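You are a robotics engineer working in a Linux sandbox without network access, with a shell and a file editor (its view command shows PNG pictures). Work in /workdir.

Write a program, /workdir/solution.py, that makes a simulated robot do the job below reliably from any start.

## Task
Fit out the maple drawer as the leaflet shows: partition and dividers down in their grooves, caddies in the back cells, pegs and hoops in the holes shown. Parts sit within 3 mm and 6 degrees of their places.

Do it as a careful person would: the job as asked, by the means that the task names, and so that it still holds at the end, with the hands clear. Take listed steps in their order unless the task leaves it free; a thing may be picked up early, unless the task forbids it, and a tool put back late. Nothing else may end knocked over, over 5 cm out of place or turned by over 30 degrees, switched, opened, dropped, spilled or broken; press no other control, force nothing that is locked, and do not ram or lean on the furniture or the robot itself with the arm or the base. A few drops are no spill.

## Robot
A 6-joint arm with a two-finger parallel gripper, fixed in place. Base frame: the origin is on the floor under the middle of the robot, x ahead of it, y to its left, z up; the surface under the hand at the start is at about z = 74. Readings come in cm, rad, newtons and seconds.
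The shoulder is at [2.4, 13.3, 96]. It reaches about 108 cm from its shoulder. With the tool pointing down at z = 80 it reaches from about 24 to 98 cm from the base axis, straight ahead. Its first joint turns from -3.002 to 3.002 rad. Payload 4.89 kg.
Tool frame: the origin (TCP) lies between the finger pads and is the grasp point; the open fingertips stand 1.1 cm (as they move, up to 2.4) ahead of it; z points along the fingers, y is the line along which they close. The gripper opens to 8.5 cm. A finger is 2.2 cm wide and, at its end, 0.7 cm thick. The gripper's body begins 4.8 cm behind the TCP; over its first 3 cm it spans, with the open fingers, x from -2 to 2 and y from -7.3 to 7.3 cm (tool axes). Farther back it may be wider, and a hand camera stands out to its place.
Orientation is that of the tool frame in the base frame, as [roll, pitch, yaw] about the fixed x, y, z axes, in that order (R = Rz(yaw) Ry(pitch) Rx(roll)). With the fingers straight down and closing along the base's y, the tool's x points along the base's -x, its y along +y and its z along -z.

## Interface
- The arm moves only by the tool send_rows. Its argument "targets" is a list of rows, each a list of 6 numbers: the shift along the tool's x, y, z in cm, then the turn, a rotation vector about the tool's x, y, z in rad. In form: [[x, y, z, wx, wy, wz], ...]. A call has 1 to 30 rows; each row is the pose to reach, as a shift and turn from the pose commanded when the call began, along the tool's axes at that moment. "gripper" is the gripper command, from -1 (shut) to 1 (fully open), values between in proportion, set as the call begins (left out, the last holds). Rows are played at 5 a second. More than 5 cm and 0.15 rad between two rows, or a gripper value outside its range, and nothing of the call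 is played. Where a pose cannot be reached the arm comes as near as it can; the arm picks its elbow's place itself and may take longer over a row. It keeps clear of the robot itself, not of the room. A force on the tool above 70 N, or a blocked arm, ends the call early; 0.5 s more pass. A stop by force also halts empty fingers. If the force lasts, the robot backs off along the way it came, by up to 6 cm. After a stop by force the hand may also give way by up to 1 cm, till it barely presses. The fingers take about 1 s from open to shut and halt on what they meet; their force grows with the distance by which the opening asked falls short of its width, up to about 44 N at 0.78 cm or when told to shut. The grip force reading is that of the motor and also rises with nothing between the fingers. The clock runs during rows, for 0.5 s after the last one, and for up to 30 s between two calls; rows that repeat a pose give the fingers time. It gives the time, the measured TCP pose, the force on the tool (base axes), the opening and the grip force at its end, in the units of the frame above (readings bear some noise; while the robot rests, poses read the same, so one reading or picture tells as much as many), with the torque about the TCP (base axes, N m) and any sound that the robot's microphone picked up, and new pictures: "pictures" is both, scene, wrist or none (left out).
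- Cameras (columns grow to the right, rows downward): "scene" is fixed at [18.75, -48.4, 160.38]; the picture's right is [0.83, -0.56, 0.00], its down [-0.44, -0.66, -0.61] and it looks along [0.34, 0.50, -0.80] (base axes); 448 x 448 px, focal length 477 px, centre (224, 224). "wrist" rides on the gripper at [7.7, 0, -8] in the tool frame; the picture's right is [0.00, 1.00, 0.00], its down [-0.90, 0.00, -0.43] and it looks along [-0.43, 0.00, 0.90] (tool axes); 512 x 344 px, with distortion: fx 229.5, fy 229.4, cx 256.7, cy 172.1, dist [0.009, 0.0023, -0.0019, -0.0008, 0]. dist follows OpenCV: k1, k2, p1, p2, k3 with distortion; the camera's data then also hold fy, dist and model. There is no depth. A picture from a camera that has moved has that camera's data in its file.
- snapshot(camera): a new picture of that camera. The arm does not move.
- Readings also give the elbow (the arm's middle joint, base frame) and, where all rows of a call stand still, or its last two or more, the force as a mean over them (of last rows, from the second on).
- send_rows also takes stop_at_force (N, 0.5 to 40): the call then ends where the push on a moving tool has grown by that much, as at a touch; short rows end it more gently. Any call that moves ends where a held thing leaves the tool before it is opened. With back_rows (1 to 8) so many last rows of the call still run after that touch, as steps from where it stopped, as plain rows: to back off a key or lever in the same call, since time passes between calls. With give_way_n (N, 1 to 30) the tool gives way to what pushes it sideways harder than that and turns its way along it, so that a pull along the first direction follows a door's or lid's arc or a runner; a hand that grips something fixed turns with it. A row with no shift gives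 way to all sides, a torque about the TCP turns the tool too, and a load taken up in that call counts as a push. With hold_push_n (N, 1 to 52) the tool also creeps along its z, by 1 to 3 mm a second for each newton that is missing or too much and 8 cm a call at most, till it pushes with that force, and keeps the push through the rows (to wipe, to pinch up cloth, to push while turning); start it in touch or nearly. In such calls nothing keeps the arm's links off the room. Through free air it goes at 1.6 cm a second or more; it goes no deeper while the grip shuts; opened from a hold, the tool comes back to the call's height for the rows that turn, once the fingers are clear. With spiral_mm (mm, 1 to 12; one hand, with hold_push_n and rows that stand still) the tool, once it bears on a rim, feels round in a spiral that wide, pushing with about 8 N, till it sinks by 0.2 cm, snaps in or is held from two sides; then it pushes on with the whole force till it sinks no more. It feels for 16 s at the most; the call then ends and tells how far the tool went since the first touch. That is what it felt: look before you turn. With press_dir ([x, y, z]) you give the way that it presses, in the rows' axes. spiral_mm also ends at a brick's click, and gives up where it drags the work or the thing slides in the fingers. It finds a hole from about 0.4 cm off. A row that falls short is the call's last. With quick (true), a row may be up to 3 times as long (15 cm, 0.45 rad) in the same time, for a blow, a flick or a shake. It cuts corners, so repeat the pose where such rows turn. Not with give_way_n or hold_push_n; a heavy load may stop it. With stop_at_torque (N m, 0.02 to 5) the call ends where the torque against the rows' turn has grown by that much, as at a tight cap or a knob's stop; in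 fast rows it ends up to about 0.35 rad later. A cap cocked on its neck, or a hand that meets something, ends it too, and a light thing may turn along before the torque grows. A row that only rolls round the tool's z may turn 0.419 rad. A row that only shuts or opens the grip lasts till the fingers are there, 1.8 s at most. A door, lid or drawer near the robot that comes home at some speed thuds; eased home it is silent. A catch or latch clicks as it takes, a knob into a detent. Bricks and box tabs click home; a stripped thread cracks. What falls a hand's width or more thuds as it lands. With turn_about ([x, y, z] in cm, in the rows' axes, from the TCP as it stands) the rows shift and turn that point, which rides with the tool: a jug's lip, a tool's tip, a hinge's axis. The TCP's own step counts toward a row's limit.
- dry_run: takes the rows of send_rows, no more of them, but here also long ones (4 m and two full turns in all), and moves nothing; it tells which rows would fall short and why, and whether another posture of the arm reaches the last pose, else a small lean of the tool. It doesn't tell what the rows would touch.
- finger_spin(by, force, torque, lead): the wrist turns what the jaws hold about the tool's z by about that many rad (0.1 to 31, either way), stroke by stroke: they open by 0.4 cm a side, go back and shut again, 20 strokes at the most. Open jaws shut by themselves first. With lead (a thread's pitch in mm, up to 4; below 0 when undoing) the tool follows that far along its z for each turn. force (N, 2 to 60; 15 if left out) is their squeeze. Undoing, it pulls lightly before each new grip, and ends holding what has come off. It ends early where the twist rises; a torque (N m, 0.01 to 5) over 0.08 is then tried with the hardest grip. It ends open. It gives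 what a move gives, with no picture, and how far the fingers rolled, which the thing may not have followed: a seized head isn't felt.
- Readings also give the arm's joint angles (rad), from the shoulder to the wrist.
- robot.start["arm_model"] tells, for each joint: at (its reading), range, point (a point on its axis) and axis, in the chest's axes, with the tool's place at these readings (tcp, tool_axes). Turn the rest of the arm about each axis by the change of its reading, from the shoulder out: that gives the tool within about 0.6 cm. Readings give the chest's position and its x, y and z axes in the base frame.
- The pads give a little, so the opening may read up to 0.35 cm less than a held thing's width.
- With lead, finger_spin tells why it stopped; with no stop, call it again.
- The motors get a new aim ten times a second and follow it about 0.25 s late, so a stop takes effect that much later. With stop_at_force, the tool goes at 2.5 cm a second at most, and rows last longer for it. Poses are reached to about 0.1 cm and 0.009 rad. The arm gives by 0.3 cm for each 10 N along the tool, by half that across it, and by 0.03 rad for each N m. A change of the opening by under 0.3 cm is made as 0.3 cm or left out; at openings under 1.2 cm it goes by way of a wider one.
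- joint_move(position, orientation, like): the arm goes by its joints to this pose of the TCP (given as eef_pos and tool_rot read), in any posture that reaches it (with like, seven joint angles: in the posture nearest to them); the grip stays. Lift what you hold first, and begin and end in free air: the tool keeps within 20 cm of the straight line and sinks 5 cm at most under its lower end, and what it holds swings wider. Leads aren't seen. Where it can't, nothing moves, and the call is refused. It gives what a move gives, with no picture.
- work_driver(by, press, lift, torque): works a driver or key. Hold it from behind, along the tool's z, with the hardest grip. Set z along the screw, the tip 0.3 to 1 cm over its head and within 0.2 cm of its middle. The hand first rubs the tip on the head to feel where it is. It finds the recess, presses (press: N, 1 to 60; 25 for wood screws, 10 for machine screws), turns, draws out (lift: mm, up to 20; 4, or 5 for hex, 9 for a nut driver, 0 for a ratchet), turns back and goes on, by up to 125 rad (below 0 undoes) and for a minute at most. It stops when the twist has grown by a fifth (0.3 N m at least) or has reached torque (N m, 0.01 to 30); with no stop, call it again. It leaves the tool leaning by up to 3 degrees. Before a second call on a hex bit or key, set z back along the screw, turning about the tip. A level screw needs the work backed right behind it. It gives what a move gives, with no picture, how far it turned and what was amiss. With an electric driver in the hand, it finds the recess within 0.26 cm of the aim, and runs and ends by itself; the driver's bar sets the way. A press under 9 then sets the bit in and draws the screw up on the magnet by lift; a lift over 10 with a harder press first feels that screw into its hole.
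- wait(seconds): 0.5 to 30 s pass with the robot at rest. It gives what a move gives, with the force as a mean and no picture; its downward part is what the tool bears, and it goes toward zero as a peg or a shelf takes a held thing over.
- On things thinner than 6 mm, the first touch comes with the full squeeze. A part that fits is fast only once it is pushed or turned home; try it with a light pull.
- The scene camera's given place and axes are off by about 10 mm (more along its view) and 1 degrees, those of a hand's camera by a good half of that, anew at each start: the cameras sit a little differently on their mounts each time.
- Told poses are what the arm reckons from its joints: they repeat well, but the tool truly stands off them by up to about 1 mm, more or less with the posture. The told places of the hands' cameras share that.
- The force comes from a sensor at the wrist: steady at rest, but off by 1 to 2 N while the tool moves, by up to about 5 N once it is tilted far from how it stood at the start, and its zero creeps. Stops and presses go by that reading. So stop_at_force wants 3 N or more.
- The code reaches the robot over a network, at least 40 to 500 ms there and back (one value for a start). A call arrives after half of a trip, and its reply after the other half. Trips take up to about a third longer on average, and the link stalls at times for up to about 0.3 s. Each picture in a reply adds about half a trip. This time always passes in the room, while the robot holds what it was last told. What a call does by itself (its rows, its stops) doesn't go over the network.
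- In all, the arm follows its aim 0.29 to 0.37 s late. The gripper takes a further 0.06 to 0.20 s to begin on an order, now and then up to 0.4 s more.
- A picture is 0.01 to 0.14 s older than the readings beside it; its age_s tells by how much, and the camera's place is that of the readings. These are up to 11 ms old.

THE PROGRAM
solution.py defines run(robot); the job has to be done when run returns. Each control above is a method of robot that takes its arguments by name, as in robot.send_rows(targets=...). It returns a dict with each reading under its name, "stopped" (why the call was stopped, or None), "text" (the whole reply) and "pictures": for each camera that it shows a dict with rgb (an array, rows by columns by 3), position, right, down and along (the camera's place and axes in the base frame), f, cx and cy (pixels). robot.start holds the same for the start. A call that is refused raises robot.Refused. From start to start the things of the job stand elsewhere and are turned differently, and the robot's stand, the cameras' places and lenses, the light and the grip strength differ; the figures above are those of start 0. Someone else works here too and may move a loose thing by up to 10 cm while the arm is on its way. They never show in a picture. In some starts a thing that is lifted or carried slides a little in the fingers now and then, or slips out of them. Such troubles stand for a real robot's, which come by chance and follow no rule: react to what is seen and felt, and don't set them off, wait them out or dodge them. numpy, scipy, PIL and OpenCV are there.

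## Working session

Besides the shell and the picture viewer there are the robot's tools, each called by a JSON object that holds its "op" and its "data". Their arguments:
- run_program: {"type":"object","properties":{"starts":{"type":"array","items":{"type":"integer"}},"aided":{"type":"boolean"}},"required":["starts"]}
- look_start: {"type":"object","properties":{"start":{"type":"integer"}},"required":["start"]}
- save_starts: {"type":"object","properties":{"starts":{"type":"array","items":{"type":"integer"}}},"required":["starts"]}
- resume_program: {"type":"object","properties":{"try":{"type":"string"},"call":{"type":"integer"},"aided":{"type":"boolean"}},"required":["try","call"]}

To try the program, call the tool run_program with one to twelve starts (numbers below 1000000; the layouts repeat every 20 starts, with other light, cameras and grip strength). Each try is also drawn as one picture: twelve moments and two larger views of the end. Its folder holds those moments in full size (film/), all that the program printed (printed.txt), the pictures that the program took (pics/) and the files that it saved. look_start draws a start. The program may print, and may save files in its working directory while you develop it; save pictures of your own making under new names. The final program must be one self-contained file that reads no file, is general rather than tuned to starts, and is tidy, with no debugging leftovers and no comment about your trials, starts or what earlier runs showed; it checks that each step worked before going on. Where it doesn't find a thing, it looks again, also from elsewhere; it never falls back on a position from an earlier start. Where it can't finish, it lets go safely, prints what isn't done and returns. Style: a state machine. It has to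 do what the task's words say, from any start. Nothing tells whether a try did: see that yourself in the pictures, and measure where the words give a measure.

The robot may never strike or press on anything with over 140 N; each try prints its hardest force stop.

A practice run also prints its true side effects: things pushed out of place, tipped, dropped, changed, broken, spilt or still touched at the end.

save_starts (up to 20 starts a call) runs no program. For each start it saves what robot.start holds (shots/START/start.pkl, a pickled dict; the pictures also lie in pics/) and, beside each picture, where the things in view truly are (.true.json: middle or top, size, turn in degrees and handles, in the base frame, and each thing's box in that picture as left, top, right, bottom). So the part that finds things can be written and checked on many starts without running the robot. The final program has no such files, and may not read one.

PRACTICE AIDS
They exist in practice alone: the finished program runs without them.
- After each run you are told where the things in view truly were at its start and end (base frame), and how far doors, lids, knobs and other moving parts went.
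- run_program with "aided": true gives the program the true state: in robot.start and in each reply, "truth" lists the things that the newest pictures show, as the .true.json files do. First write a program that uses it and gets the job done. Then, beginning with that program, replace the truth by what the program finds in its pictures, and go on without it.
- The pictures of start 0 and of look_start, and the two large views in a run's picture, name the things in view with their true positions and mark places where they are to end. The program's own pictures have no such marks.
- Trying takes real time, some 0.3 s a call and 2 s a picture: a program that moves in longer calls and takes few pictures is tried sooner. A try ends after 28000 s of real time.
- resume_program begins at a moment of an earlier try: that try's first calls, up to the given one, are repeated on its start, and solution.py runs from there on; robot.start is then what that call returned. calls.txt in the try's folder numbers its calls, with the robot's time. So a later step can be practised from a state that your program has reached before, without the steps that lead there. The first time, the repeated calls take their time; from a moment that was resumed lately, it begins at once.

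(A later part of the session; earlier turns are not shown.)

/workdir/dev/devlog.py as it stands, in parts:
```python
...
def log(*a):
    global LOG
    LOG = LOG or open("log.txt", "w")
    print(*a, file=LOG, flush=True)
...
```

{"op": "run_program", "data": {"starts": [60,62,63,64,65,66,67,68,69,70,71,72], "aided": true}}

```text
start 60: the program ran to its end; ended at 508 s after 287 calls; force stops 0; side effects: none; picture: runs/013_start60/film.png
truly, at the start (base frame, cm): maple drawer box middle [51.6, 15.0, 78.3], turned -90.0 degrees; grooved partition middle [52.5, 41.1, 77.8], turned 0.0 degrees; long divider middle [52.5, 45.3, 77.6], turned 0.0 degrees; cross divider middle [52.5, 53.7, 77.6], turned 0.0 degrees; long divider middle [52.5, 49.5, 77.6], turned 0.0 degrees; cross divider middle [52.5, 57.9, 77.6], turned 0.0 degrees; plate peg middle [32.7, 2.1, 77.7], turned -155.0 degrees; plate peg middle [74.6, -26.0, 77.7], turned 91.0 degrees; plate peg middle [69.8, -18.7, 77.7], turned -12.0 degrees; plate peg middle [57.9, -33.3, 75.0], turned -1.0 degrees; lid hoop middle [56.0, -19.0, 79.1], turned -90.0 degrees; lid hoop middle [61.0, -19.0, 79.1], turned -90.0 degrees; lid hoop middle [66.0, -19.0, 79.1], turned -90.0 degrees; lift-out caddy middle [37.9, -11.5, 77.7], turned -95.0 degrees; lift-out caddy middle [41.4, -18.9, 77.7], turned -89.0 degrees; lift-out caddy middle [42.2, -30.1, 77.7], turned -111.0 degrees
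truly, at the end (base frame, cm): maple drawer box middle [51.6, 15.0, 78.3], turned -90.0 degrees; grooved partition middle [53.6, 14.6, 78.2], turned 0.0 degrees; long divider middle [53.5, 21.5, 78.0], turned 0.0 degrees; cross divider middle [57.9, 24.7, 78.0], turned 90.0 degrees; long divider middle [53.5, 27.9, 78.0], turned 0.0 degrees; cross divider middle [49.1, 24.7, 78.0], turned 90.0 degrees; plate peg middle [51.5, 11.4, 79.0], turned -48.0 degrees; plate peg middle [43.5, 2.8, 79.0], turned 102.0 degrees; plate peg middle [51.5, 2.8, 79.0], turned -28.0 degrees; plate peg middle [43.5, 11.4, 79.0], turned -122.0 degrees; lid hoop middle [59.5, 4.9, 79.8], turned -90.0 degrees; lid hoop middle [63.5, 5.0, 79.8], turned -90.0 degrees; lid hoop middle [55.5, 5.0, 79.8], turned -90.0 degrees; lift-out caddy middle [62.2, 18.0, 78.9], turned -90.0 degrees; lift-out caddy middle [62.2, 24.7, 78.9], turned -90.0 degrees; lift-out caddy middle [62.2, 31.2, 78.9], turned -90.0 degrees
All parts sit in their places.

start 62: the program ran to its end; ended at 1191 s after 460 calls; force stops 0; side effects: none; picture: runs/013_start62/film.png
truly, at the start (base frame, cm): maple drawer box middle [60.3, 9.6, 78.3], turned -90.0 degrees; grooved partition middle [62.5, 36.1, 77.8], turned 0.0 degrees; long divider middle [62.5, 40.3, 77.6], turned 0.0 degrees; cross divider middle [62.5, 48.7, 77.6], turned 0.0 degrees; long divider middle [62.5, 44.5, 77.6], turned 0.0 degrees; cross divider middle [62.5, 52.9, 77.6], turned 0.0 degrees; plate peg middle [42.7, -15.8, 77.7], turned 75.0 degrees; plate peg middle [46.9, -29.3, 77.7], turned -120.0 degrees; plate peg middle [76.2, -39.3, 77.7], turned -167.0 degrees; plate peg middle [87.6, -21.7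, 77.7], turned -166.0 degrees; lid hoop middle [66.0, -24.0, 79.1], turned -90.0 degrees; lid hoop middle [71.0, -24.0, 79.1], turned -90.0 degrees; lid hoop middle [76.0, -24.0, 79.1], turned -90.0 degrees; lift-out caddy middle [51.1, -18.1, 77.7], turned 67.0 degrees; lift-out caddy middle [65.8, -42.2, 77.7], turned -3.0 degrees; lift-out caddy middle [51.1, -40.8, 77.7], turned -3.0 degrees
truly, at the end (base frame, cm): maple drawer box middle [58.8, 10.4, 78.3], turned -88.0 degrees; grooved partition middle [63.9, 10.3, 84.1], turned 2.0 degrees; long divider middle [60.5, 16.9, 78.0], turned 3.0 degrees; cross divider middle [64.7, 20.3, 78.0], turned 92.0 degrees; long divider middle [60.2, 23.3, 78.0], turned 2.0 degrees; cross divider middle [55.9, 19.9, 78.0], turned 92.0 degrees; plate peg middle [42.7, -15.8, 77.7], turned 75.0 degrees; plate peg middle [46.9, -29.3, 77.7], turned -120.0 degrees; plate peg middle [87.6, -21.7, 77.7], turned -166.0 degrees; lid hoop middle [66.0, -24.0, 79.1], turned -90.0 degrees; lid hoop middle [71.0, -24.0, 79.1], turned -90.0 degrees; lid hoop middle [76.0, -24.0, 79.1], turned -90.0 degrees; lift-out caddy middle [69.2, 13.9, 78.9], turned 93.0 degrees; lift-out caddy middle [69.0, 20.5, 78.9], turned -88.0 degrees; lift-out caddy middle [68.7, 26.9, 78.9], turned 92.0 degrees; leaflet middle [92.4, 13.1, 87.3], turned -84.0 degrees
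Stopped: could not see the partition and the drawer together. Not in place: 1 x partition, 1 x long divider, 3 x caddy, 3 x hoop, 4 x peg

start 63: the program ran to its end; ended at 480 s after 285 calls; force stops 0; side effects: none; picture: runs/013_start63/film.png
truly, at the start (base frame, cm): maple drawer box middle [54.6, 9.4, 78.3], turned -90.0 degrees; grooved partition middle [57.5, 36.1, 77.8], turned 0.0 degrees; long divider middle [57.5, 40.3, 77.6], turned 0.0 degrees; cross divider middle [57.5, 48.7, 77.6], turned 0.0 degrees; long divider middle [57.5, 44.5, 77.6], turned 0.0 degrees; cross divider middle [57.5, 52.9, 77.6], turned 0.0 degrees; plate peg middle [78.1, -9.4, 77.7], turned 46.0 degrees; plate peg middle [50.9, -36.0, 77.7], turned 10.0 degrees; plate peg middle [40.2, -35.4, 77.7], turned 47.0 degrees; plate peg middle [74.4, -4.7, 77.7], turned -41.0 degrees; lid hoop middle [61.0, -24.0, 79.1], turned -90.0 degrees; lid hoop middle [66.0, -24.0, 79.1], turned -90.0 degrees; lid hoop middle [71.0, -24.0, 79.1], turned -90.0 degrees; lift-out caddy middle [47.5, -17.3, 77.7], turned -82.0 degrees; lift-out caddy middle [44.9, -26.8, 77.7], turned -168.0 degrees; lift-out caddy middle [68.6, -39.6, 77.7], turned -142.0 degrees
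truly, at the end (base frame, cm): maple drawer box middle [54.6, 9.4, 78.3], turned -90.0 degrees; grooved partition middle [56.6, 9.0, 78.2], turned 0.0 degrees; long divider middle [56.5, 15.8, 78.0], turned 0.0 degrees; cross divider middle [60.9, 19.1, 78.0], turned 90.0 degrees; long divider middle [56.5, 22.2, 78.0], turned 0.0 degrees; cross divider middle [52.1, 19.0, 78.0], turned 90.0 degrees; plate peg middle [54.6, -2.9, 79.0], turned 23.0 degrees; plate peg middle [46.6, -2.9, 79.0], turned 40.0 degrees; plate peg middle [46.6, 5.7, 79.0], turned 80.0 degrees; plate peg middle [54.6, 5.8, 79.0], turned 23.0 degrees; lid hoop middle [62.6, -0.7, 79.8], turned -89.0 degrees; lid hoop middle [66.6, -0.7, 79.8], turned -90.0 degrees; lid hoop middle [58.6, -0.7, 79.8], turned -90.0 degrees; lift-out caddy middle [65.2, 12.5, 78.9], turned -90.0 degrees; lift-out caddy middle [65.2, 19.1, 78.9], turned -90.0 degrees; lift-out caddy middle [65.1, 25.6, 78.9], turned -90.0 degrees
All parts sit in their places.

start 64: the program ran to its end; ended at 817 s after 387 calls; force stops 0; side effects: none; picture: runs/013_start64/film.png
truly, at the start (base frame, cm): maple drawer box middle [71.6, 5.0, 78.3], turned -90.0 degrees; grooved partition middle [72.5, 31.1, 77.8], turned 0.0 degrees; long divider middle [72.5, 35.3, 77.6], turned 0.0 degrees; cross divider middle [72.5, 43.7, 77.6], turned 0.0 degrees; long divider middle [72.5, 39.5, 77.6], turned 0.0 degrees; cross divider middle [72.5, 47.9, 77.6], turned 0.0 degrees; plate peg middle [99.4, -26.5, 77.7], turned 162.0 degrees; plate peg middle [64.0, -46.9, 77.7], turned 26.0 degrees; plate peg middle [56.8, -32.5, 77.7], turned -89.0 degrees; plate peg middle [67.2, -19.5, 77.7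], turned 139.0 degrees; lid hoop middle [76.0, -29.0, 79.1], turned -90.0 degrees; lid hoop middle [81.0, -29.0, 79.1], turned -90.0 degrees; lid hoop middle [86.0, -29.0, 79.1], turned -90.0 degrees; lift-out caddy middle [58.5, -24.2, 77.7], turned 103.0 degrees; lift-out caddy middle [83.0, -47.2, 77.7], turned -110.0 degrees; lift-out caddy middle [60.9, -39.5, 77.7], turned 52.0 degrees
truly, at the end (base frame, cm): maple drawer box middle [71.6, 5.0, 78.3], turned -90.0 degrees; grooved partition middle [73.5, 4.6, 78.2], turned 0.0 degrees; long divider middle [73.5, 11.5, 78.0], turned 0.0 degrees; cross divider middle [77.9, 14.7, 78.0], turned 90.0 degrees; long divider middle [73.5, 17.9, 78.0], turned 0.0 degrees; cross divider middle [69.1, 14.7, 78.0], turned -90.0 degrees; plate peg middle [63.5, 1.4, 79.0], turned 164.0 degrees; plate peg middle [63.5, -7.2, 79.0], turned 60.0 degrees; plate peg middle [71.5, -7.1, 79.0], turned -74.0 degrees; plate peg middle [71.5, 1.4, 79.0], turned 161.0 degrees; lid hoop middle [79.5, -5.0, 79.8], turned -90.0 degrees; lid hoop middle [83.5, -5.1, 79.8], turned -90.0 degrees; lid hoop middle [75.5, -5.1, 79.8], turned -90.0 degrees; lift-out caddy middle [82.2, 8.2, 78.9], turned 90.0 degrees; lift-out caddy middle [82.2, 21.2, 78.9], turned -90.0 degrees; lift-out caddy middle [82.2, 14.7, 78.9], turned 89.0 degrees
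Stopped: could not find a caddy that can be taken. Not in place: 3 x caddy

start 65: the program ran to its end; ended at 464 s after 189 calls; force stops 0; side effects: none; picture: runs/013_start65/film.png
truly, at the start (base frame, cm): maple drawer box middle [65.6, 20.3, 78.3], turned -92.0 degrees; grooved partition middle [67.5, 46.1, 77.8], turned 0.0 degrees; long divider middle [67.5, 50.3, 77.6], turned 0.0 degrees; cross divider middle [67.5, 58.7, 77.6], turned 0.0 degrees; long divider middle [67.5, 54.5, 77.6], turned 0.0 degrees; cross divider middle [67.5, 62.9, 77.6], turned 0.0 degrees; plate peg middle [49.2, -13.7, 77.7], turned 124.0 degrees; plate peg middle [86.4, -16.0, 77.7], turned 6.0 degrees; plate peg middle [71.2, -28.6, 77.7], turned 96.0 degrees; plate peg middle [72.5, -35.4, 77.7], turned -17.0 degrees; lid hoop middle [71.0, -14.0, 79.1], turned -90.0 degrees; lid hoop middle [76.0, -14.0, 79.1], turned -90.0 degrees; lid hoop middle [81.0, -14.0, 79.1], turned -90.0 degrees; lift-out caddy middle [53.0, -6.4, 77.7], turned -96.0 degrees; lift-out caddy middle [57.0, -18.3, 77.7], turned -101.0 degrees; lift-out caddy middle [53.3, -35.2, 77.7], turned 23.0 degrees
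truly, at the end (base frame, cm): maple drawer box middle [65.6, 20.3, 78.3], turned -92.0 degrees; grooved partition middle [67.6, 19.9, 78.2], turned -2.0 degrees; long divider middle [67.7, 26.7, 78.0], turned -2.0 degrees; cross divider middle [72.3, 29.8, 78.0], turned 88.0 degrees; long divider middle [68.0, 33.1, 78.0], turned -2.0 degrees; cross divider middle [61.5, 50.8, 76.8], turned 17.0 degrees; plate peg middle [49.2, -13.7, 77.7], turned 124.0 degrees; plate peg middle [86.4, -16.0, 77.7], turned 6.0 degrees; plate peg middle [71.2, -28.6, 77.7], turned 96.0 degrees; plate peg middle [72.5, -35.4, 77.7], turned -17.0 degrees; lid hoop middle [71.0, -14.0, 79.1], turned -90.0 degrees; lid hoop middle [76.0, -14.0, 79.1], turned -90.0 degrees; lid hoop middle [81.0, -14.0, 79.1], turned -90.0 degrees; lift-out caddy middle [53.0, -6.4, 77.7], turned -96.0 degrees; lift-out caddy middle [57.0, -18.3, 77.7], turned -101.0 degrees; lift-out caddy middle [53.3, -35.2, 77.7], turned 23.0 degrees
Stopped: could not find a cross divider that can be taken. Not in place: 1 x cross divider, 3 x caddy, 3 x hoop, 4 x peg

start 66: the program ran to its end; ended at 380 s after 175 calls; force stops 0; side effects: none; picture: runs/013_start66/film.png
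truly, at the start (base frame, cm): maple drawer box middle [59.4, 9.5, 78.3], turned -90.0 degrees; grooved partition middle [57.5, 36.1, 77.8], turned 0.0 degrees; long divider middle [57.5, 40.3, 77.6], turned 0.0 degrees; cross divider middle [57.5, 48.7, 77.6], turned 0.0 degrees; long divider middle [57.5, 44.5, 77.6], turned 0.0 degrees; cross divider middle [57.5, 52.9, 77.6], turned 0.0 degrees; plate peg middle [78.8, -14.7, 77.7], turned -10.0 degrees; plate peg middle [38.1, -23.6, 77.7], turned -32.0 degrees; plate peg middle [39.8, -38.7, 77.7], turned -52.0 degrees; plate peg middle [83.1, -16.1, 77.7], turned 91.0 degrees; lid hoop middle [61.0, -24.0, 79.1], turned -90.0 degrees; lid hoop middle [66.0, -24.0, 79.1], turned -90.0 degrees; lid hoop middle [71.0, -24.0, 79.1], turned -90.0 degrees; lift-out caddy middle [45.0, -17.2, 77.7], turned -79.0 degrees; lift-out caddy middle [46.7, -26.7, 77.7], turned -74.0 degrees; lift-out caddy middle [47.1, -38.6, 77.7], turned 158.0 degrees
truly, at the end (base frame, cm): maple drawer box middle [59.4, 9.5, 78.3], turned -90.0 degrees; grooved partition middle [61.2, 9.0, 78.2], turned 0.0 degrees; long divider middle [61.4, 15.9, 78.0], turned 0.0 degrees; cross divider middle [65.8, 19.1, 81.7], turned 89.0 degrees; long divider middle [61.4, 22.3, 78.0], turned 0.0 degrees; cross divider middle [57.5, 52.9, 77.6], turned 0.0 degrees; plate peg middle [78.8, -14.7, 77.7], turned -10.0 degrees; plate peg middle [38.1, -23.6, 77.7], turned -32.0 degrees; plate peg middle [39.8, -38.7, 77.7], turned -52.0 degrees; plate peg middle [83.1, -16.1, 77.7], turned 91.0 degrees; lid hoop middle [61.0, -24.0, 79.1], turned -90.0 degrees; lid hoop middle [66.0, -24.0, 79.1], turned -90.0 degrees; lid hoop middle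 [71.0, -24.0, 79.1], turned -90.0 degrees; lift-out caddy middle [45.0, -17.2, 77.7], turned -79.0 degrees; lift-out caddy middle [46.7, -26.7, 77.7], turned -74.0 degrees; lift-out caddy middle [47.1, -38.6, 77.7], turned 158.0 degrees
Stopped: could not get the cross divider down into its place. Not in place: 2 x cross divider, 3 x caddy, 3 x hoop, 4 x peg

start 67: the program ran to its end; ended at 859 s after 409 calls; force stops 0; side effects: none; picture: runs/013_start67/film.png
truly, at the start (base frame, cm): maple drawer box middle [61.6, 10.0, 78.3], turned -90.0 degrees; grooved partition middle [62.5, 36.1, 77.8], turned 0.0 degrees; long divider middle [62.5, 40.3, 77.6], turned 0.0 degrees; cross divider middle [62.5, 48.7, 77.6], turned 0.0 degrees; long divider middle [62.5, 44.5, 77.6], turned 0.0 degrees; cross divider middle [62.5, 52.9, 77.6], turned 0.0 degrees; plate peg middle [71.6, -35.2, 77.7], turned -167.0 degrees; plate peg middle [88.3, -21.4, 77.7], turned -12.0 degrees; plate peg middle [82.2, -5.9, 77.7], turned -56.0 degrees; plate peg middle [81.6, -10.8, 77.7], turned 127.0 degrees; lid hoop middle [66.0, -24.0, 79.1], turned -90.0 degrees; lid hoop middle [71.0, -24.0, 79.1], turned -90.0 degrees; lid hoop middle [76.0, -24.0, 79.1], turned -90.0 degrees; lift-out caddy middle [49.6, -18.3, 77.7], turned -34.0 degrees; lift-out caddy middle [65.1, -43.2, 77.7], turned -88.0 degrees; lift-out caddy middle [47.4, -34.5, 77.7], turned 80.0 degrees
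truly, at the end (base frame, cm): maple drawer box middle [61.6, 10.0, 78.3], turned -90.0 degrees; grooved partition middle [63.6, 9.6, 78.2], turned 0.0 degrees; long divider middle [63.6, 16.4, 78.0], turned 0.0 degrees; cross divider middle [67.9, 19.7, 78.0], turned 90.0 degrees; long divider middle [63.5, 22.8, 78.0], turned 0.0 degrees; cross divider middle [59.1, 19.7, 78.0], turned 90.0 degrees; plate peg middle [53.5, -2.2, 79.0], turned -150.0 degrees; plate peg middle [53.5, 6.4, 79.0], turned -1.0 degrees; plate peg middle [61.5, 6.4, 79.0], turned -75.0 degrees; plate peg middle [61.5, -2.2, 79.0], turned 153.0 degrees; lid hoop middle [65.5, 0.0, 79.8], turned -90.0 degrees; lid hoop middle [69.5, 0.0, 79.8], turned -90.0 degrees; lid hoop middle [73.5, -0.1, 79.8], turned -90.0 degrees; lift-out caddy middle [72.2, 13.2, 78.9], turned -90.0 degrees; lift-out caddy middle [72.3, 26.2, 78.9], turned -90.0 degrees; lift-out caddy middle [72.2, 19.7, 78.9], turned 90.0 degrees
Stopped: could not find a caddy that can be taken. Not in place: 3 x caddy, 1 x hoop

start 68: the program ran to its end; ended at 844 s after 278 calls; force stops 0; side effects: none; picture: runs/013_start68/film.png
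truly, at the start (base frame, cm): maple drawer box middle [72.3, 5.0, 78.3], turned 90.0 degrees; grooved partition middle [72.5, 31.1, 77.8], turned 0.0 degrees; long divider middle [72.5, 35.3, 77.6], turned 0.0 degrees; cross divider middle [72.5, 43.7, 77.6], turned 0.0 degrees; long divider middle [72.5, 39.5, 77.6], turned 0.0 degrees; cross divider middle [72.5, 47.9, 77.6], turned 0.0 degrees; plate peg middle [79.2, -43.1, 77.7], turned -72.0 degrees; plate peg middle [92.2, -41.9, 77.7], turned -155.0 degrees; plate peg middle [97.2, -13.5, 77.7], turned -136.0 degrees; plate peg middle [67.8, -45.1, 77.7], turned 171.0 degrees; lid hoop middle [76.0, -29.0, 79.1], turned -90.0 degrees; lid hoop middle [81.0, -29.0, 79.1], turned -90.0 degrees; lid hoop middle [86.0, -29.0, 79.1], turned -90.0 degrees; lift-out caddy middle [59.2, -20.9, 77.7], turned -91.0 degrees; lift-out caddy middle [61.4, -30.3, 77.7], turned 89.0 degrees; lift-out caddy middle [60.8, -38.2, 77.7], turned -92.0 degrees
truly, at the end (base frame, cm): maple drawer box middle [72.3, 5.0, 78.3], turned 90.0 degrees; grooved partition middle [70.5, 5.5, 78.2], turned -180.0 degrees; long divider middle [70.5, -1.4, 78.0], turned 1.0 degrees; cross divider middle [66.1, -4.7, 78.0], turned -90.0 degrees; long divider middle [70.6, -7.8, 78.0], turned 1.0 degrees; cross divider middle [74.9, -4.6, 78.0], turned -90.0 degrees; plate peg middle [79.2, -43.1, 77.7], turned -72.0 degrees; plate peg middle [92.2, -41.9, 77.7], turned -155.0 degrees; plate peg middle [97.2, -13.5, 77.7], turned -136.0 degrees; plate peg middle [67.8, -45.1, 77.7], turned 171.0 degrees; lid hoop middle [60.4, 15.0, 79.8], turned -90.0 degrees; lid hoop middle [81.0, -29.0, 79.1], turned -90.0 degrees; lid hoop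 middle [86.0, -29.0, 79.1], turned -90.0 degrees; lift-out caddy middle [61.8, 2.0, 78.9], turned -89.0 degrees; lift-out caddy middle [62.0, -4.8, 78.9], turned 91.0 degrees; lift-out caddy middle [62.0, -11.1, 78.9], turned -90.0 degrees
Stopped: could not find a cross divider that can be taken. Not in place: 1 x cross divider, 3 x caddy, 3 x hoop, 4 x peg

start 69: the program ran to its end; ended at 623 s after 336 calls; force stops 0; side effects: none; picture: runs/013_start69/film.png
truly, at the start (base frame, cm): maple drawer box middle [60.6, 9.6, 78.3], turned -90.0 degrees; grooved partition middle [62.5, 36.1, 77.8], turned 0.0 degrees; long divider middle [62.5, 40.3, 77.6], turned 0.0 degrees; cross divider middle [62.5, 48.7, 77.6], turned 0.0 degrees; long divider middle [62.5, 44.5, 77.6], turned 0.0 degrees; cross divider middle [62.5, 52.9, 77.6], turned 0.0 degrees; plate peg middle [83.7, -7.1, 77.7], turned 104.0 degrees; plate peg middle [63.4, -41.3, 77.7], turned -73.0 degrees; plate peg middle [58.2, -39.3, 77.7], turned -67.0 degrees; plate peg middle [74.0, -38.5, 75.0], turned -179.0 degrees; lid hoop middle [66.0, -24.0, 79.1], turned -90.0 degrees; lid hoop middle [71.0, -24.0, 79.1], turned -90.0 degrees; lid hoop middle [76.0, -24.0, 79.1], turned -90.0 degrees; lift-out caddy middle [50.2, -16.5, 77.7], turned -90.0 degrees; lift-out caddy middle [47.9, -29.5, 77.7], turned -61.0 degrees; lift-out caddy middle [49.0, -39.1, 77.7], turned -72.0 degrees
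truly, at the end (base frame, cm): maple drawer box middle [60.6, 9.6, 78.3], turned -90.0 degrees; grooved partition middle [62.5, 9.1, 78.2], turned 0.0 degrees; long divider middle [62.5, 16.0, 78.0], turned 0.0 degrees; cross divider middle [67.0, 19.2, 78.0], turned 90.0 degrees; long divider middle [62.6, 22.4, 78.0], turned 0.0 degrees; cross divider middle [58.2, 19.2, 78.0], turned 90.0 degrees; plate peg middle [60.4, 6.0, 79.0], turned 71.0 degrees; plate peg middle [52.4, 6.1, 79.0], turned -36.0 degrees; plate peg middle [60.4, -2.6, 79.0], turned -34.0 degrees; plate peg middle [58.3, -2.9, 77.3], turned -145.0 degrees; lid hoop middle [68.4, -0.5, 79.8], turned -91.0 degrees; lid hoop middle [72.4, -0.6, 79.8], turned -90.0 degrees; lid hoop middle [64.4, -0.5, 79.8], turned -90.0 degrees; lift-out caddy middle [71.1, 12.5, 78.9], turned -90.0 degrees; lift-out caddy middle [71.3, 19.2, 78.9], turned -90.0 degrees; lift-out caddy middle [71.3, 25.7, 78.9], turned -90.0 degrees
Stopped: could not see the peg and the drawer together. Not in place: 1 x peg

start 70: the program ran to its end; ended at 563 s after 288 calls; force stops 0; side effects: none; picture: runs/013_start70/film.png
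truly, at the start (base frame, cm): maple drawer box middle [56.6, 10.0, 78.3], turned -90.0 degrees; grooved partition middle [57.5, 36.1, 77.8], turned 0.0 degrees; long divider middle [57.5, 40.3, 77.6], turned 0.0 degrees; cross divider middle [57.5, 48.7, 77.6], turned 0.0 degrees; long divider middle [57.5, 44.5, 77.6], turned 0.0 degrees; cross divider middle [57.5, 52.9, 77.6], turned 0.0 degrees; plate peg middle [47.3, -41.3, 77.7], turned -63.0 degrees; plate peg middle [78.5, -1.1, 77.7], turned -115.0 degrees; plate peg middle [80.4, -27.0, 77.7], turned -55.0 degrees; plate peg middle [78.8, -10.2, 77.7], turned 153.0 degrees; lid hoop middle [61.0, -24.0, 79.1], turned -90.0 degrees; lid hoop middle [66.0, -24.0, 79.1], turned -90.0 degrees; lid hoop middle [71.0, -24.0, 79.1], turned -90.0 degrees; lift-out caddy middle [45.2, -16.5, 77.7], turned -90.0 degrees; lift-out caddy middle [42.9, -26.6, 77.7], turned -105.0 degrees; lift-out caddy middle [60.1, -43.9, 77.7], turned -65.0 degrees
truly, at the end (base frame, cm): maple drawer box middle [56.6, 10.0, 78.3], turned -90.0 degrees; grooved partition middle [58.5, 9.6, 78.2], turned 0.0 degrees; long divider middle [58.5, 16.5, 78.0], turned 0.0 degrees; cross divider middle [62.9, 19.7, 78.0], turned 90.0 degrees; long divider middle [58.5, 22.9, 78.0], turned 0.0 degrees; cross divider middle [54.1, 19.7, 78.0], turned 90.0 degrees; plate peg middle [48.5, -2.2, 79.0], turned -30.0 degrees; plate peg middle [56.5, 6.4, 79.0], turned -136.0 degrees; plate peg middle [48.5, 6.4, 79.0], turned -38.0 degrees; plate peg middle [56.5, -2.2, 79.0], turned -159.0 degrees; lid hoop middle [64.5, 0.0, 79.8], turned -90.0 degrees; lid hoop middle [68.5, 0.0, 79.8], turned -90.0 degrees; lid hoop middle [60.5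, 0.0, 79.8], turned -90.0 degrees; lift-out caddy middle [67.2, 13.0, 78.9], turned -90.0 degrees; lift-out caddy middle [67.2, 19.6, 78.9], turned -90.0 degrees; lift-out caddy middle [67.2, 26.1, 78.9], turned -91.0 degrees
All parts sit in their places.

start 71: the program ran to its end; ended at 841 s after 394 calls; force stops 0; side effects: none; picture: runs/013_start71/film.png
truly, at the start (base frame, cm): maple drawer box middle [60.8, 4.7, 78.3], turned -90.0 degrees; grooved partition middle [62.5, 31.1, 77.8], turned 0.0 degrees; long divider middle [62.5, 35.3, 77.6], turned 0.0 degrees; cross divider middle [62.5, 43.7, 77.6], turned 0.0 degrees; long divider middle [62.5, 39.5, 77.6], turned 0.0 degrees; cross divider middle [62.5, 47.9, 77.6], turned 0.0 degrees; plate peg middle [53.3, -48.0, 77.7], turned -179.0 degrees; plate peg middle [91.6, -27.0, 77.7], turned 52.0 degrees; plate peg middle [56.4, -43.4, 77.7], turned 103.0 degrees; plate peg middle [70.9, -44.2, 77.7], turned 106.0 degrees; lid hoop middle [66.0, -29.0, 79.1], turned -90.0 degrees; lid hoop middle [71.0, -29.0, 79.1], turned -90.0 degrees; lid hoop middle [76.0, -29.0, 79.1], turned -90.0 degrees; lift-out caddy middle [50.0, -22.1, 77.7], turned -81.0 degrees; lift-out caddy middle [48.0, -30.5, 77.7], turned 75.0 degrees; lift-out caddy middle [45.8, -40.2, 77.7], turned 147.0 degrees
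truly, at the end (base frame, cm): maple drawer box middle [60.8, 4.7, 78.3], turned -90.0 degrees; grooved partition middle [62.7, 4.3, 78.2], turned 0.0 degrees; long divider middle [62.8, 11.1, 78.0], turned 0.0 degrees; cross divider middle [67.2, 14.3, 78.0], turned 90.0 degrees; long divider middle [62.9, 17.5, 78.0], turned 0.0 degrees; cross divider middle [58.4, 14.3, 78.0], turned 90.0 degrees; plate peg middle [52.6, -7.5, 79.0], turned -110.0 degrees; plate peg middle [60.7, 1.1, 79.0], turned -5.0 degrees; plate peg middle [60.6, -7.5, 79.0], turned -177.0 degrees; plate peg middle [52.7, 1.2, 79.0], turned 48.0 degrees; lid hoop middle [68.7, -5.4, 79.8], turned -90.0 degrees; lid hoop middle [72.7, -5.4, 79.8], turned -91.0 degrees; lid hoop middle [64.6, -5.3, 79.8], turned -90.0 degrees; lift-out caddy middle [71.3, 7.7, 78.9], turned -90.0 degrees; lift-out caddy middle [71.4, 14.3, 78.9], turned 90.0 degrees; lift-out caddy middle [71.3, 20.8, 78.9], turned 90.0 degrees
Stopped: could not find a caddy that can be taken. Not in place: 3 x caddy

start 72: the program ran to its end; ended at 506 s after 289 calls; force stops 0; side effects: none; picture: runs/013_start72/film.png
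truly, at the start (base frame, cm): maple drawer box middle [59.6, 20.7, 78.3], turned -89.0 degrees; grooved partition middle [62.5, 46.1, 77.8], turned 0.0 degrees; long divider middle [62.5, 50.3, 77.6], turned 0.0 degrees; cross divider middle [62.5, 58.7, 77.6], turned 0.0 degrees; long divider middle [62.5, 54.5, 77.6], turned 0.0 degrees; cross divider middle [62.5, 62.9, 77.6], turned 0.0 degrees; plate peg middle [44.8, -5.5, 77.7], turned 86.0 degrees; plate peg middle [84.5, -14.2, 77.7], turned 34.0 degrees; plate peg middle [56.0, -16.0, 77.7], turned -169.0 degrees; plate peg middle [63.0, -28.7, 77.7], turned 20.0 degrees; lid hoop middle [66.0, -14.0, 79.1], turned -90.0 degrees; lid hoop middle [71.0, -14.0, 79.1], turned -90.0 degrees; lid hoop middle [76.0, -14.0, 79.1], turned -90.0 degrees; lift-out caddy middle [52.4, -7.4, 77.7], turned -86.0 degrees; lift-out caddy middle [47.2, -21.9, 77.7], turned 101.0 degrees; lift-out caddy middle [54.8, -33.4, 77.7], turned -149.0 degrees
truly, at the end (base frame, cm): maple drawer box middle [59.6, 20.7, 78.3], turned -89.0 degrees; grooved partition middle [61.5, 20.3, 78.2], turned 1.0 degrees; long divider middle [61.4, 27.2, 78.0], turned 1.0 degrees; cross divider middle [65.7, 30.4, 78.0], turned 91.0 degrees; long divider middle [61.2, 33.6, 78.0], turned 1.0 degrees; cross divider middle [56.9, 30.2, 78.0], turned 91.0 degrees; plate peg middle [59.6, 17.1, 79.0], turned 148.0 degrees; plate peg middle [51.6, 16.9, 79.0], turned 44.0 degrees; plate peg middle [59.8, 8.5, 79.0], turned -167.0 degrees; plate peg middle [51.8, 8.3, 79.0], turned 39.0 degrees; lid hoop middle [67.7, 10.8, 79.8], turned -89.0 degrees; lid hoop middle [71.7, 10.9, 79.8], turned -89.0 degrees; lid hoop middle [63.8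, 10.7, 79.8], turned -89.0 degrees; lift-out caddy middle [70.0, 23.9, 78.9], turned -89.0 degrees; lift-out caddy middle [70.0, 30.5, 78.9], turned 91.0 degrees; lift-out caddy middle [69.8, 37.1, 78.9], turned -89.0 degrees
All parts sit in their places.
```

```bash
cd /workdir; cat > dev/lg.sh <<'EOF'
#!/bin/bash
# lg.sh RUN t0 t1 [width]: log lines between two clock times
awk -v a=$2 -v b=$3 '/^ *[0-9]+\.[0-9] /{t=$1} t>=a&&t<=b' /workdir/runs/$1/log.txt | sed 's/  */ /g' | cut -c1-${4:-170}
EOF
chmod +x dev/lg.sh; for s in 62 64 65 66 67 68 69 71; do echo == $s; grep -E "^ *[0-9]+\.[0-9] (search|reorient|inspect)|LOSE|GIVE" runs/013_start$s/log.txt | cut -c1-100 | sed 's/  */ /g' | head -14; done
```

```text
== 62
 150.7 reorient partition [61.73 9.14 89.45] w 1.21
 LOSE [68.6 26.87 90.45] None None
 571.2 search caddy [68.6 26.87 90.45] w 2.16
 586.5 search caddy [69.18 31.4 98.96] w 2.16
 611.3 search caddy [70.89 23.19 98.92] w 2.16
 635.9 search caddy [68.67 27.63 91.68] w 2.16
 681.9 search caddy [ 50.43 57.1 108.05] w 2.16
 713.2 search caddy [70.88 23.17 99. ] w 2.16
 733.0 search caddy [69.1 31.39 98.93] w 2.16
 752.3 search caddy [68.91 26.36 91.65] w 2.16
 794.5 search caddy [ 50.46 57.07 107.96] w 2.16
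 821.1 search caddy [ 90.79 26.41 103.89] w 2.16
 841.7 search caddy [40.91 24.9 91.61] w 2.16
 LOSE [28.54 50.36 85.06] None None
== 64
 LOSE [82.18 23.84 90.14] None None
 316.9 search caddy [82.18 23.84 90.14] w 2.2
 531.0 inspect peg [63.39 -7.17 90.54] w 2.88
 546.8 search caddy [ 75.22 7.33 100.5 ] w 2.88
 566.4 search caddy [83.99 17.06 98.94] w 2.88
 585.1 search caddy [82.4 21.77 91.68] w 2.88
 624.1 search caddy [ 50.41 57.13 108.06] w 2.88
 654.1 search caddy [83.17 25.48 98.94] w 2.88
 672.7 search caddy [82.48 20.5 91.66] w 2.88
 714.1 search caddy [ 54. 52.86 104.35] w 2.88
 743.2 search caddy [83.15 25.4 98.98] w 2.88
 761.9 search caddy [82.45 20.52 91.66] w 2.88
 802.1 search caddy [ 50.4 57.08 107.95] w 2.88
GIVE UP could not find a caddy that can be taken
== 65
 LOSE [63.83 35.07 88.43] stopped in row 13: the held thing left the tool; the commanded pose is n
 239.0 search cross divider [63.83 35.07 88.43] w 0.0
 254.9 search cross divider [64.57 64.73 98.47] w 0.0
 274.4 search cross divider [61.94 50.35 91.67] w 0.0
 315.4 search cross divider [ 50.5 57.1 108.08] w 0.0
 334.4 search cross divider [64.86 48.02 99.01] w 0.0
 349.4 search cross divider [61.27 51.42 91.68] w 0.0
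 388.5 search cross divider [ 53.99 52.81 104.46] w 0.0
 407.5 search cross divider [64.84 48. 98.94] w 0.0
 422.8 search cross divider [61.23 51.42 91.62] w 0.0
 460.8 search cross divider [ 50.4 57. 108.03] w 0.0
GIVE UP could not find a cross divider that can be taken
== 66
GIVE UP could not get the cross divider down into its place
== 67
 523.1 inspect peg [53.35 -2.17 90.57] w 2.97
 538.2 search caddy [ 65.08 12.5 100.54] w 2.97
 557.4 search caddy [ 42.89 -11.68 98.94] w 2.97
 580.3 search caddy [47.28 -4.56 98.97] w 2.97
 603.6 search caddy [43.73 -7.96 91.64] w 2.97
 645.9 search caddy [ 50.44 57.05 108.1 ] w 2.97
 680.6 search caddy [92.91 47.12 99.14] w 2.97
 701.1 search caddy [ 94.37 50.71 100.24] w 2.97
 742.7 search caddy [ 54.05 52.89 104.37] w 2.97
 777.2 search caddy [92.91 47.02 99.19] w 2.97
 798.8 search caddy [ 92.12 33.9 104.49] w 2.97
 840.5 search caddy [ 50.47 57.09 108.08] w 2.97
GIVE UP could not find a caddy that can be taken
== 68
 LOSE [60.5 14.99 91.94] None None
 388.7 search hoop [60.5 14.99 91.94] w 2.4
 404.4 search caddy [62.06 10.84 98.94] w 2.4
 429.8 search caddy [61.8 19.17 98.97] w 2.4
 454.3 search cross divider [60.74 14.32 91.64] w 2.4
 484.5 search cross divider [61.84 19.17 98.95] w 2.4
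 514.4 search cross divider [60.75 14.37 91.66] w 2.4
 568.0 search cross divider [ 50.36 57.04 108.02] w 2.4
 616.5 search cross divider [61.75 19.15 98.97] w 2.4
 646.0 search cross divider [60.74 14.31 91.65] w 2.4
 699.4 search cross divider [ 54.01 52.85 104.43] w 2.4
 740.6 search cross divider [61.8 19.18 98.98] w 2.4
 765.2 search cross divider [60.74 14.37 91.65] w 2.4
 818.7 search cross divider [ 50.41 57.05 108.04] w 2.4
== 69
 524.6 reorient peg [53.41 -4.25 83.7 ] w 1.96
 555.1 reorient peg [53.42 -4.29 83.76] w 1.96
 585.7 reorient peg [53.34 -4.3 83.87] w 1.96
 616.2 reorient peg [53.35 -4.27 83.84] w 1.96
GIVE UP could not see the peg and the drawer together
== 71
 492.7 inspect peg [52.57 -7.5 90.56] w 2.94
 508.1 search caddy [ 64.55 6.87 100.5 ] w 2.94
 549.0 search caddy [ 54.05 52.89 104.4 ] w 2.94
 592.6 search caddy [ 53.99 52.81 104.45] w 2.94
 635.5 search caddy [ 50.43 57.06 108.01] w 2.94
 663.7 search caddy [53.27 -6.4 99.01] w 2.94
 686.6 search caddy [50.54 -9.72 91.71] w 2.94
 730.1 search caddy [ 53.99 52.82 104.4 ] w 2.94
 759.6 search caddy [53.85 -6.54 99.08] w 2.94
 782.1 search caddy [ 50.45 -10.16 91.69] w 2.94
 824.9 search caddy [ 50.41 57.07 108.02] w 2.94
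GIVE UP could not find a caddy that can be taken
```

```bash
cd /workdir; dev/lg.sh 013_start64 300 320; echo; dev/lg.sh 013_start64 530 550; echo 68; dev/lg.sh 013_start68 380 405; echo; grep -h "track caddy" runs/013_start*/log.txt | awk '{print $4}' | sort | tr '\n' ' '
```

```text
 303.6 align caddy [82.12 21.51 92.68] w 1.2
 held caddy 0.59 [-0.03 -0.02 -0. 0.66 -0.24 -2.56] 0.60 [-0.03 -0.02 -0.02 1.12 0.12 -2.76] 0.61 [-0.03 -0.01 -0.01 2.44 -1.02 -3.18] err [-0.1 -0.05 -0.01]
 drawer edges [-0.04 -0.01 -1.08] sup 0.83 n 282 [4] 
 off [ 0. 0.03 -2.79] [ 2.87 -0.84 -4.06]
 held caddy 0.61 [ 0.01 0.02 0. 0.87 -0.32 -0.31] 0.64 [ 0.01 0.02 0.02 1. -0.24 0.07] 0.63 [ 0.01 0.02 0.02 0.32 -1.76 -0.8 ] err [-0.09 -0.02 -0.01]
 drawer edges [0.02 0.03 0.51] sup 0.79 n 250 [4] 
 off [-0.01 0.03 0. ] [ 3.19 -1.76 -3.58]
 306.9 insert caddy [82.12 21.53 89.89] w 1.2
 down -0.00 [0.06 0. ] [-0.5 -1.7 -0.5] [0.22, -0.1, 0.01] stopped in row 16: the force on the tool changed b
 312.5 centre caddy [82.18 21.59 82.99] w 1.2
 312.5 release caddy [82.18 21.59 82.99] w 1.2
 drawer edges [-0.03 -0.01 -0.87] sup 0.81 n 286 [6] 
 track caddy sup 0.45 n 153 step [0.07 0.06 0. ] 0.011 err [-0.03 -0.03 -0.01]
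 LOSE [82.18 23.84 90.14] None None
 316.9 search caddy [82.18 23.84 90.14] w 2.2
 drawer edges [-0.02 -0. -0.71] sup 0.85 n 871 [8, 8, 3] [0.04 0.03 2.61]
 track leaflet sup 0.84 n 115 step [-0.03 -0.07 0.01] 0.010 err [0. 0. 0.]
 track partition sup 0.74 n 313 step [ 0. 0.03 -0.06] 0.000 err [ 0. 0. -0.04]
 track long sup 0.82 n 442 step [ 0.16 -0.01 -0.03] 0.000 err [ 0.07 -0.02 -0.01]
 track long sup 0.81 n 438 step [ 0.08 -0.03 -0.03] 0.001 err [ 0.06 -0.04 -0.01]
 track cross sup 0.77 n 313 step [ 0.03 0.12 -0.04] 0.001 err [-0.06 -0.02 -0.02]
 track cross sup 0.78 n 291 step [ 0.11 0.06 -0.03] 0.002 err [ 0. 0.05 -0.01]
 track caddy sup 0.55 n 470 step [ 0.01 -0.05 -0.02] 0.002 err [-0.09 -0.01 -0.02]
 track caddy sup 0.52 n 560 step [ 0.07 -0. -0.01] 0.018 err [ 0.03 -0.02 -0.01]
 find caddy False
 find caddy False
 find caddy True 0.50,0.27/0.1*

 531.0 choose peg [63.39 -7.17 90.54] w 2.88
 531.0 inspect peg [63.39 -7.17 90.54] w 2.88
 drawer edges [ 0. -0.03 -0.21] sup 0.82 n 1085 [8, 7, 7] [-0.02 0.01 -1.23]
 track leaflet sup 0.83 n 93 step [0.07 0.25 0. ] 0.001 err [0. 0. 0.]
 track board sup 0.83 n 97 step [-0.03 -0.05 -0. ] 0.003 err [0. 0. 0.]
 track partition sup 0.77 n 441 step [-0.25 -0.02 -0.02] 0.002 err [-0.23 -0.03 -0.05]
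 track long sup 0.82 n 448 step [-0.15 -0.02 -0.02] 0.004 err [-0.05 -0.04 -0.03]
 track long sup 0.85 n 352 step [-0.16 -0.03 -0. ] 0.003 err [-0.05 -0.07 -0.01]
 track cross sup 0.82 n 218 step [-0.07 0.01 -0.01] 0.003 err [-0.08 -0.02 -0.03]
 track cross sup 0.74 n 309 step [-0.07 -0.05 -0.03] 0.001 err [-0.02 0.01 -0.04]
 track caddy sup 0.45 n 491 step [-0.07 0. -0.01] 0.015 err [-0.14 -0.04 -0.03]
 track caddy sup 0.49 n 372 step [-0.25 -0.25 -0.01] 0.004 err [-0.18 -0.3 -0.02]
 track hoop sup 0.66 n 547 step [-0.03 -0.01 -0.01] 0.003 err [-0.05 -0.02 -0.03]
 track hoop sup 0.53 n 540 step [-0.05 -0.02 -0.01] 0.003 err [-0.11 0.03 -0.03]
 track hoop sup 0.66 n 627 step [-0.04 -0.03 -0.01] 0.006 err [-0.05 0.03 -0.04]
 track peg sup 0.65 n 165 step [-0.28 0.08 0. ] 0.001 err [-0.07 0.06 -0.14]
 track peg sup 0.88 n 132 step [-0.02 -0.01 0. ] 0.000 err [-0.03 -0.08 -0.14]
 track peg sup 0.75 n 220 step [-0.03 0.02 0.01] 0.001 err [-0.06 0.01 -0.13]
 track peg sup 0.85 n 216 step [ 0. -0.03 0. ] 0.001 err [-0. -0.03 -0.14]
 track caddy sup 0.51 n 168 step [-0.18 0. -0. ] 0.028 err [-0.09 -0.08 -0.1 ]
 find caddy True 0.48,0.86/17.3* 0.40,0.70/20.3*
 final partition [-0.19 -0.02 -0.07] 0.0031144292272781812
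 final long [-0.02 0. -0.05] 0.0026544368531869877
 final long [-0.02 -0.03 -0.03] 0.001752165370140023
 final cross [-0.01 0.05 -0.05] 0.002230819452930128
 final cross [ 0.03 -0.01 -0.06] 0.002368817886487488
 final caddy [-0.25 0.1 -0.02] 0.010174729541061977
 final hoop [ 0.03 0.01 -0.01] 0.001632144356042469
 final hoop [-0.02 0.07 -0.01] 0.001954642443914097
 final hoop [-0.02 0.02 -0.01] 0.0035914310771135317
 final peg [-0.03 0.05 0. ] 0.0005766464828888849
 final peg [0.01 0.01 0. ] 0.00027207628305119186
 final peg [-0.02 0. 0.01] 0.00041205933542112804
 final peg [ 0.03 -0.03 0. ] 0.00010143079200939414
 final caddy [-0.02 0.09 -0.1 ] 0.02718893015939864
 546.8 choose peg [ 75.22 7.33 100.5 ] w 2.88
 546.8 search caddy [ 75.22 7.33 100.5 ] w 2.88
 drawer edges [-0.02 -0.01 0.13] sup 0.81 n 869 [1, 0, 1] 
 track leaflet sup 0.83 n 111 step [-0.05 -0.21 0.01] 0.004 err [0. 0. 0.]
 track partition sup 0.67 n 331 step [ 0.25 0.04 -0.03] 0.001 err [ 0.01 0. -0.09]
 track long sup 0.82 n 367 step [ 0.15 0.04 -0.01] 0.001 err [ 0.08 -0.02 -0.04]
 track long sup 0.84 n 391 step [ 0.11 0.05 -0.03] 0.001 err [ 0.05 -0.03 -0.04]
 track cross sup 0.79 n 318 step [ 0.04 0.03 -0.03] 0.001 err [-0.06 -0.01 -0.06]
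 track cross sup 0.77 n 273 step [ 0.04 0.01 -0.02] 0.002 err [-0.01 0.01 -0.06]
 track caddy sup 0.51 n 576 step [ 0.22 0.21 -0.02] 0.016 err [ 0.02 -0.1 -0.04]
 track hoop sup 0.74 n 148 step [ 0.03 0.01 -0. ] 0.000 err [-0.04 -0.03 -0.04]
 track hoop sup 0.58 n 110 step [ 0.05 -0.05 0. ] 0.003 err [-0.07 -0.03 -0.03]
 track hoop sup 0.64 n 271 step [ 0.02 -0. 0. ] 0.002 err [-0.04 0.02 -0.04]
 track peg sup 0.77 n 70 step [-0.09 -0.28 0. ] 0.000 err [-0.14 -0.37 -0.14]
 track peg sup 0.78 n 165 step [ 0.02 0.03 -0. ] 0.001 err [-0. -0.01 -0.14]
 track caddy sup 0.51 n 571 step [0.14 0.03 0. ] 0.041 err [ 0.04 -0.06 -0.1 ]
68
 384.4 centre hoop [60.56 14.95 84.47] w 1.4
 384.4 release hoop [60.56 14.95 84.47] w 1.4
 drawer edges [ 0.08 -0.01 1.99] sup 0.65 n 243 [19] [-0.07 0.02 -1.99]
 track hoop sup 0.43 n 162 step [-0.08 -0.07 -0. ] 0.005 err [-0.04 -0.07 -0.03]
 LOSE [60.5 14.99 91.94] None None
 388.7 search hoop [60.5 14.99 91.94] w 2.4
 drawer edges [ 0.03 -0.01 1.37] sup 0.79 n 1013 [20, 10, 20] [-0.02 0.01 -1.09]
 track partition sup 0.72 n 337 step [-0.51 0.08 0.01] 0.002 err [-0.19 -0.01 0.03]
 track long sup 0.82 n 195 step [-0.1 0.05 0. ] 0.005 err [-0.05 0.05 0.03]
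 track long sup 0.80 n 237 step [-0.06 0.11 0. ] 0.004 err [-0.02 0.06 0.03]
 track cross sup 0.79 n 140 step [-0.06 0.13 -0. ] 0.003 err [0.05 0.17 0.01]
 track cross sup 0.76 n 181 step [ 0.02 -0.03 -0.01] 0.006 err [ 0.09 -0.01 0.01]
 track caddy sup 0.53 n 114 step [-0.11 0.24 -0. ] 0.015 err [-0.01 0.23 -0.01]
 track caddy sup 0.40 n 314 step [ 0.09 0.3 -0. ] 0.014 err [ 0.23 0.22 -0.01]
 track caddy sup 0.44 n 128 step [-0.12 0.07 -0. ] 0.007 err [-0.08 0.2 -0.01]
 track hoop sup 0.54 n 66 step [ 0.09 -0.18 0. ] 0.014 err [ 0.19 -0.1 -0.08]
 track hoop sup 0.59 n 130 step [0.13 0.27 0. ] 0.007 err [ 0.26 0.35 -0.07]
 find hoop False 0.43,0.65/0.8
 find hoop True 0.43,0.64/0.8 0.38,0.41/0.9
 404.4 choose hoop [62.06 10.84 98.94] w 2.4
 404.4 search caddy [62.06 10.84 98.94] w 2.4
 drawer edges [ 0.02 -0.02 0.93] sup 0.77 n 1003 [20, 10, 20] [-0.03 0.01 -0.96]
 track partition sup 0.73 n 331 step [-0.01 -0. 0. ] 0.002 err [-0.17 0. 0.04]
 track long sup 0.75 n 222 step [0.01 0.01 0. ] 0.000 err [-0.02 0.07 0.03]
 track long sup 0.72 n 262 step [ 0.01 -0. 0. ] 0.001 err [0.01 0.06 0.03]
 track cross sup 0.74 n 167 step [-0.01 0.12 -0. ] 0.001 err [0.06 0.3 0.01]
 track cross sup 0.82 n 154 step [-0. -0.02 -0.01] 0.001 err [ 0.11 -0.02 0. ]
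 track caddy sup 0.49 n 116 step [-0.01 0. 0. ] 0.009 err [-0.01 0.24 -0.01]
 track hoop sup 0.59 n 64 step [-0.03 0.01 -0. ] 0.002 err [ 0.16 -0.09 -0.08]
 track hoop sup 0.60 n 132 step [0.26 0.01 0. ] 0.039 err [ 0.52 0.35 -0.07]
 find hoop True 0.44,0.62/0.8

0.01 0.03 0.09 0.10 0.16 0.20 0.21 0.24 0.25 0.38 0.38 0.40 0.42 0.43 0.43 0.44 0.45 0.45 0.45 0.45 0.45 0.45 0.46 0.46 0.47 0.47 0.48 0.48 0.48 0.48 0.48 0.48 0.48 0.49 0.49 0.49 0.49 0.49 0.49 0.49 0.49 0.49 0.50 0.50 0.50 0.51 0.51 0.51 0.51 0.51 0.51 0.51 0.51 0.51 0.51 0.52 0.52 0.52 0.52 0.52 0.52 0.52 0.52 0.52 0.53 0.53 0.53 0.53 0.54 0.54 0.55 0.55 0.55 0.56 0.56 0.56 0.56 0.56 0.56 0.57 0.57 0.58 0.58 0.58 0.58 0.59 0.59 0.60 0.61 0.61 0.61 0.62 0.63 0.63 0.64 0.64 0.64 0.64 0.64 0.65 0.65 0.65 0.66 0.66 0.66 0.67 0.67 0.67 0.67 0.67 0.67 0.67 0.67 0.67 0.68 0.68 0.68 0.69 0.69 0.69 0.69 0.69 0.69 0.69 0.69 0.69 0.69 0.70 0.70 0.70 0.70 0.70 0.70 0.70 0.70 0.70 0.70 0.70 0.70 0.71 0.71 0.71 0.71 0.71 0.71 0.72 0.72 0.72 0.73 0.73 0.73 0.73 0.73 0.73 0.73 0.74 0.74 0.74 0.74 0.74 0.76 0.76 0.76 0.76 0.76 0.77 0.78 0.79 0.90 
```

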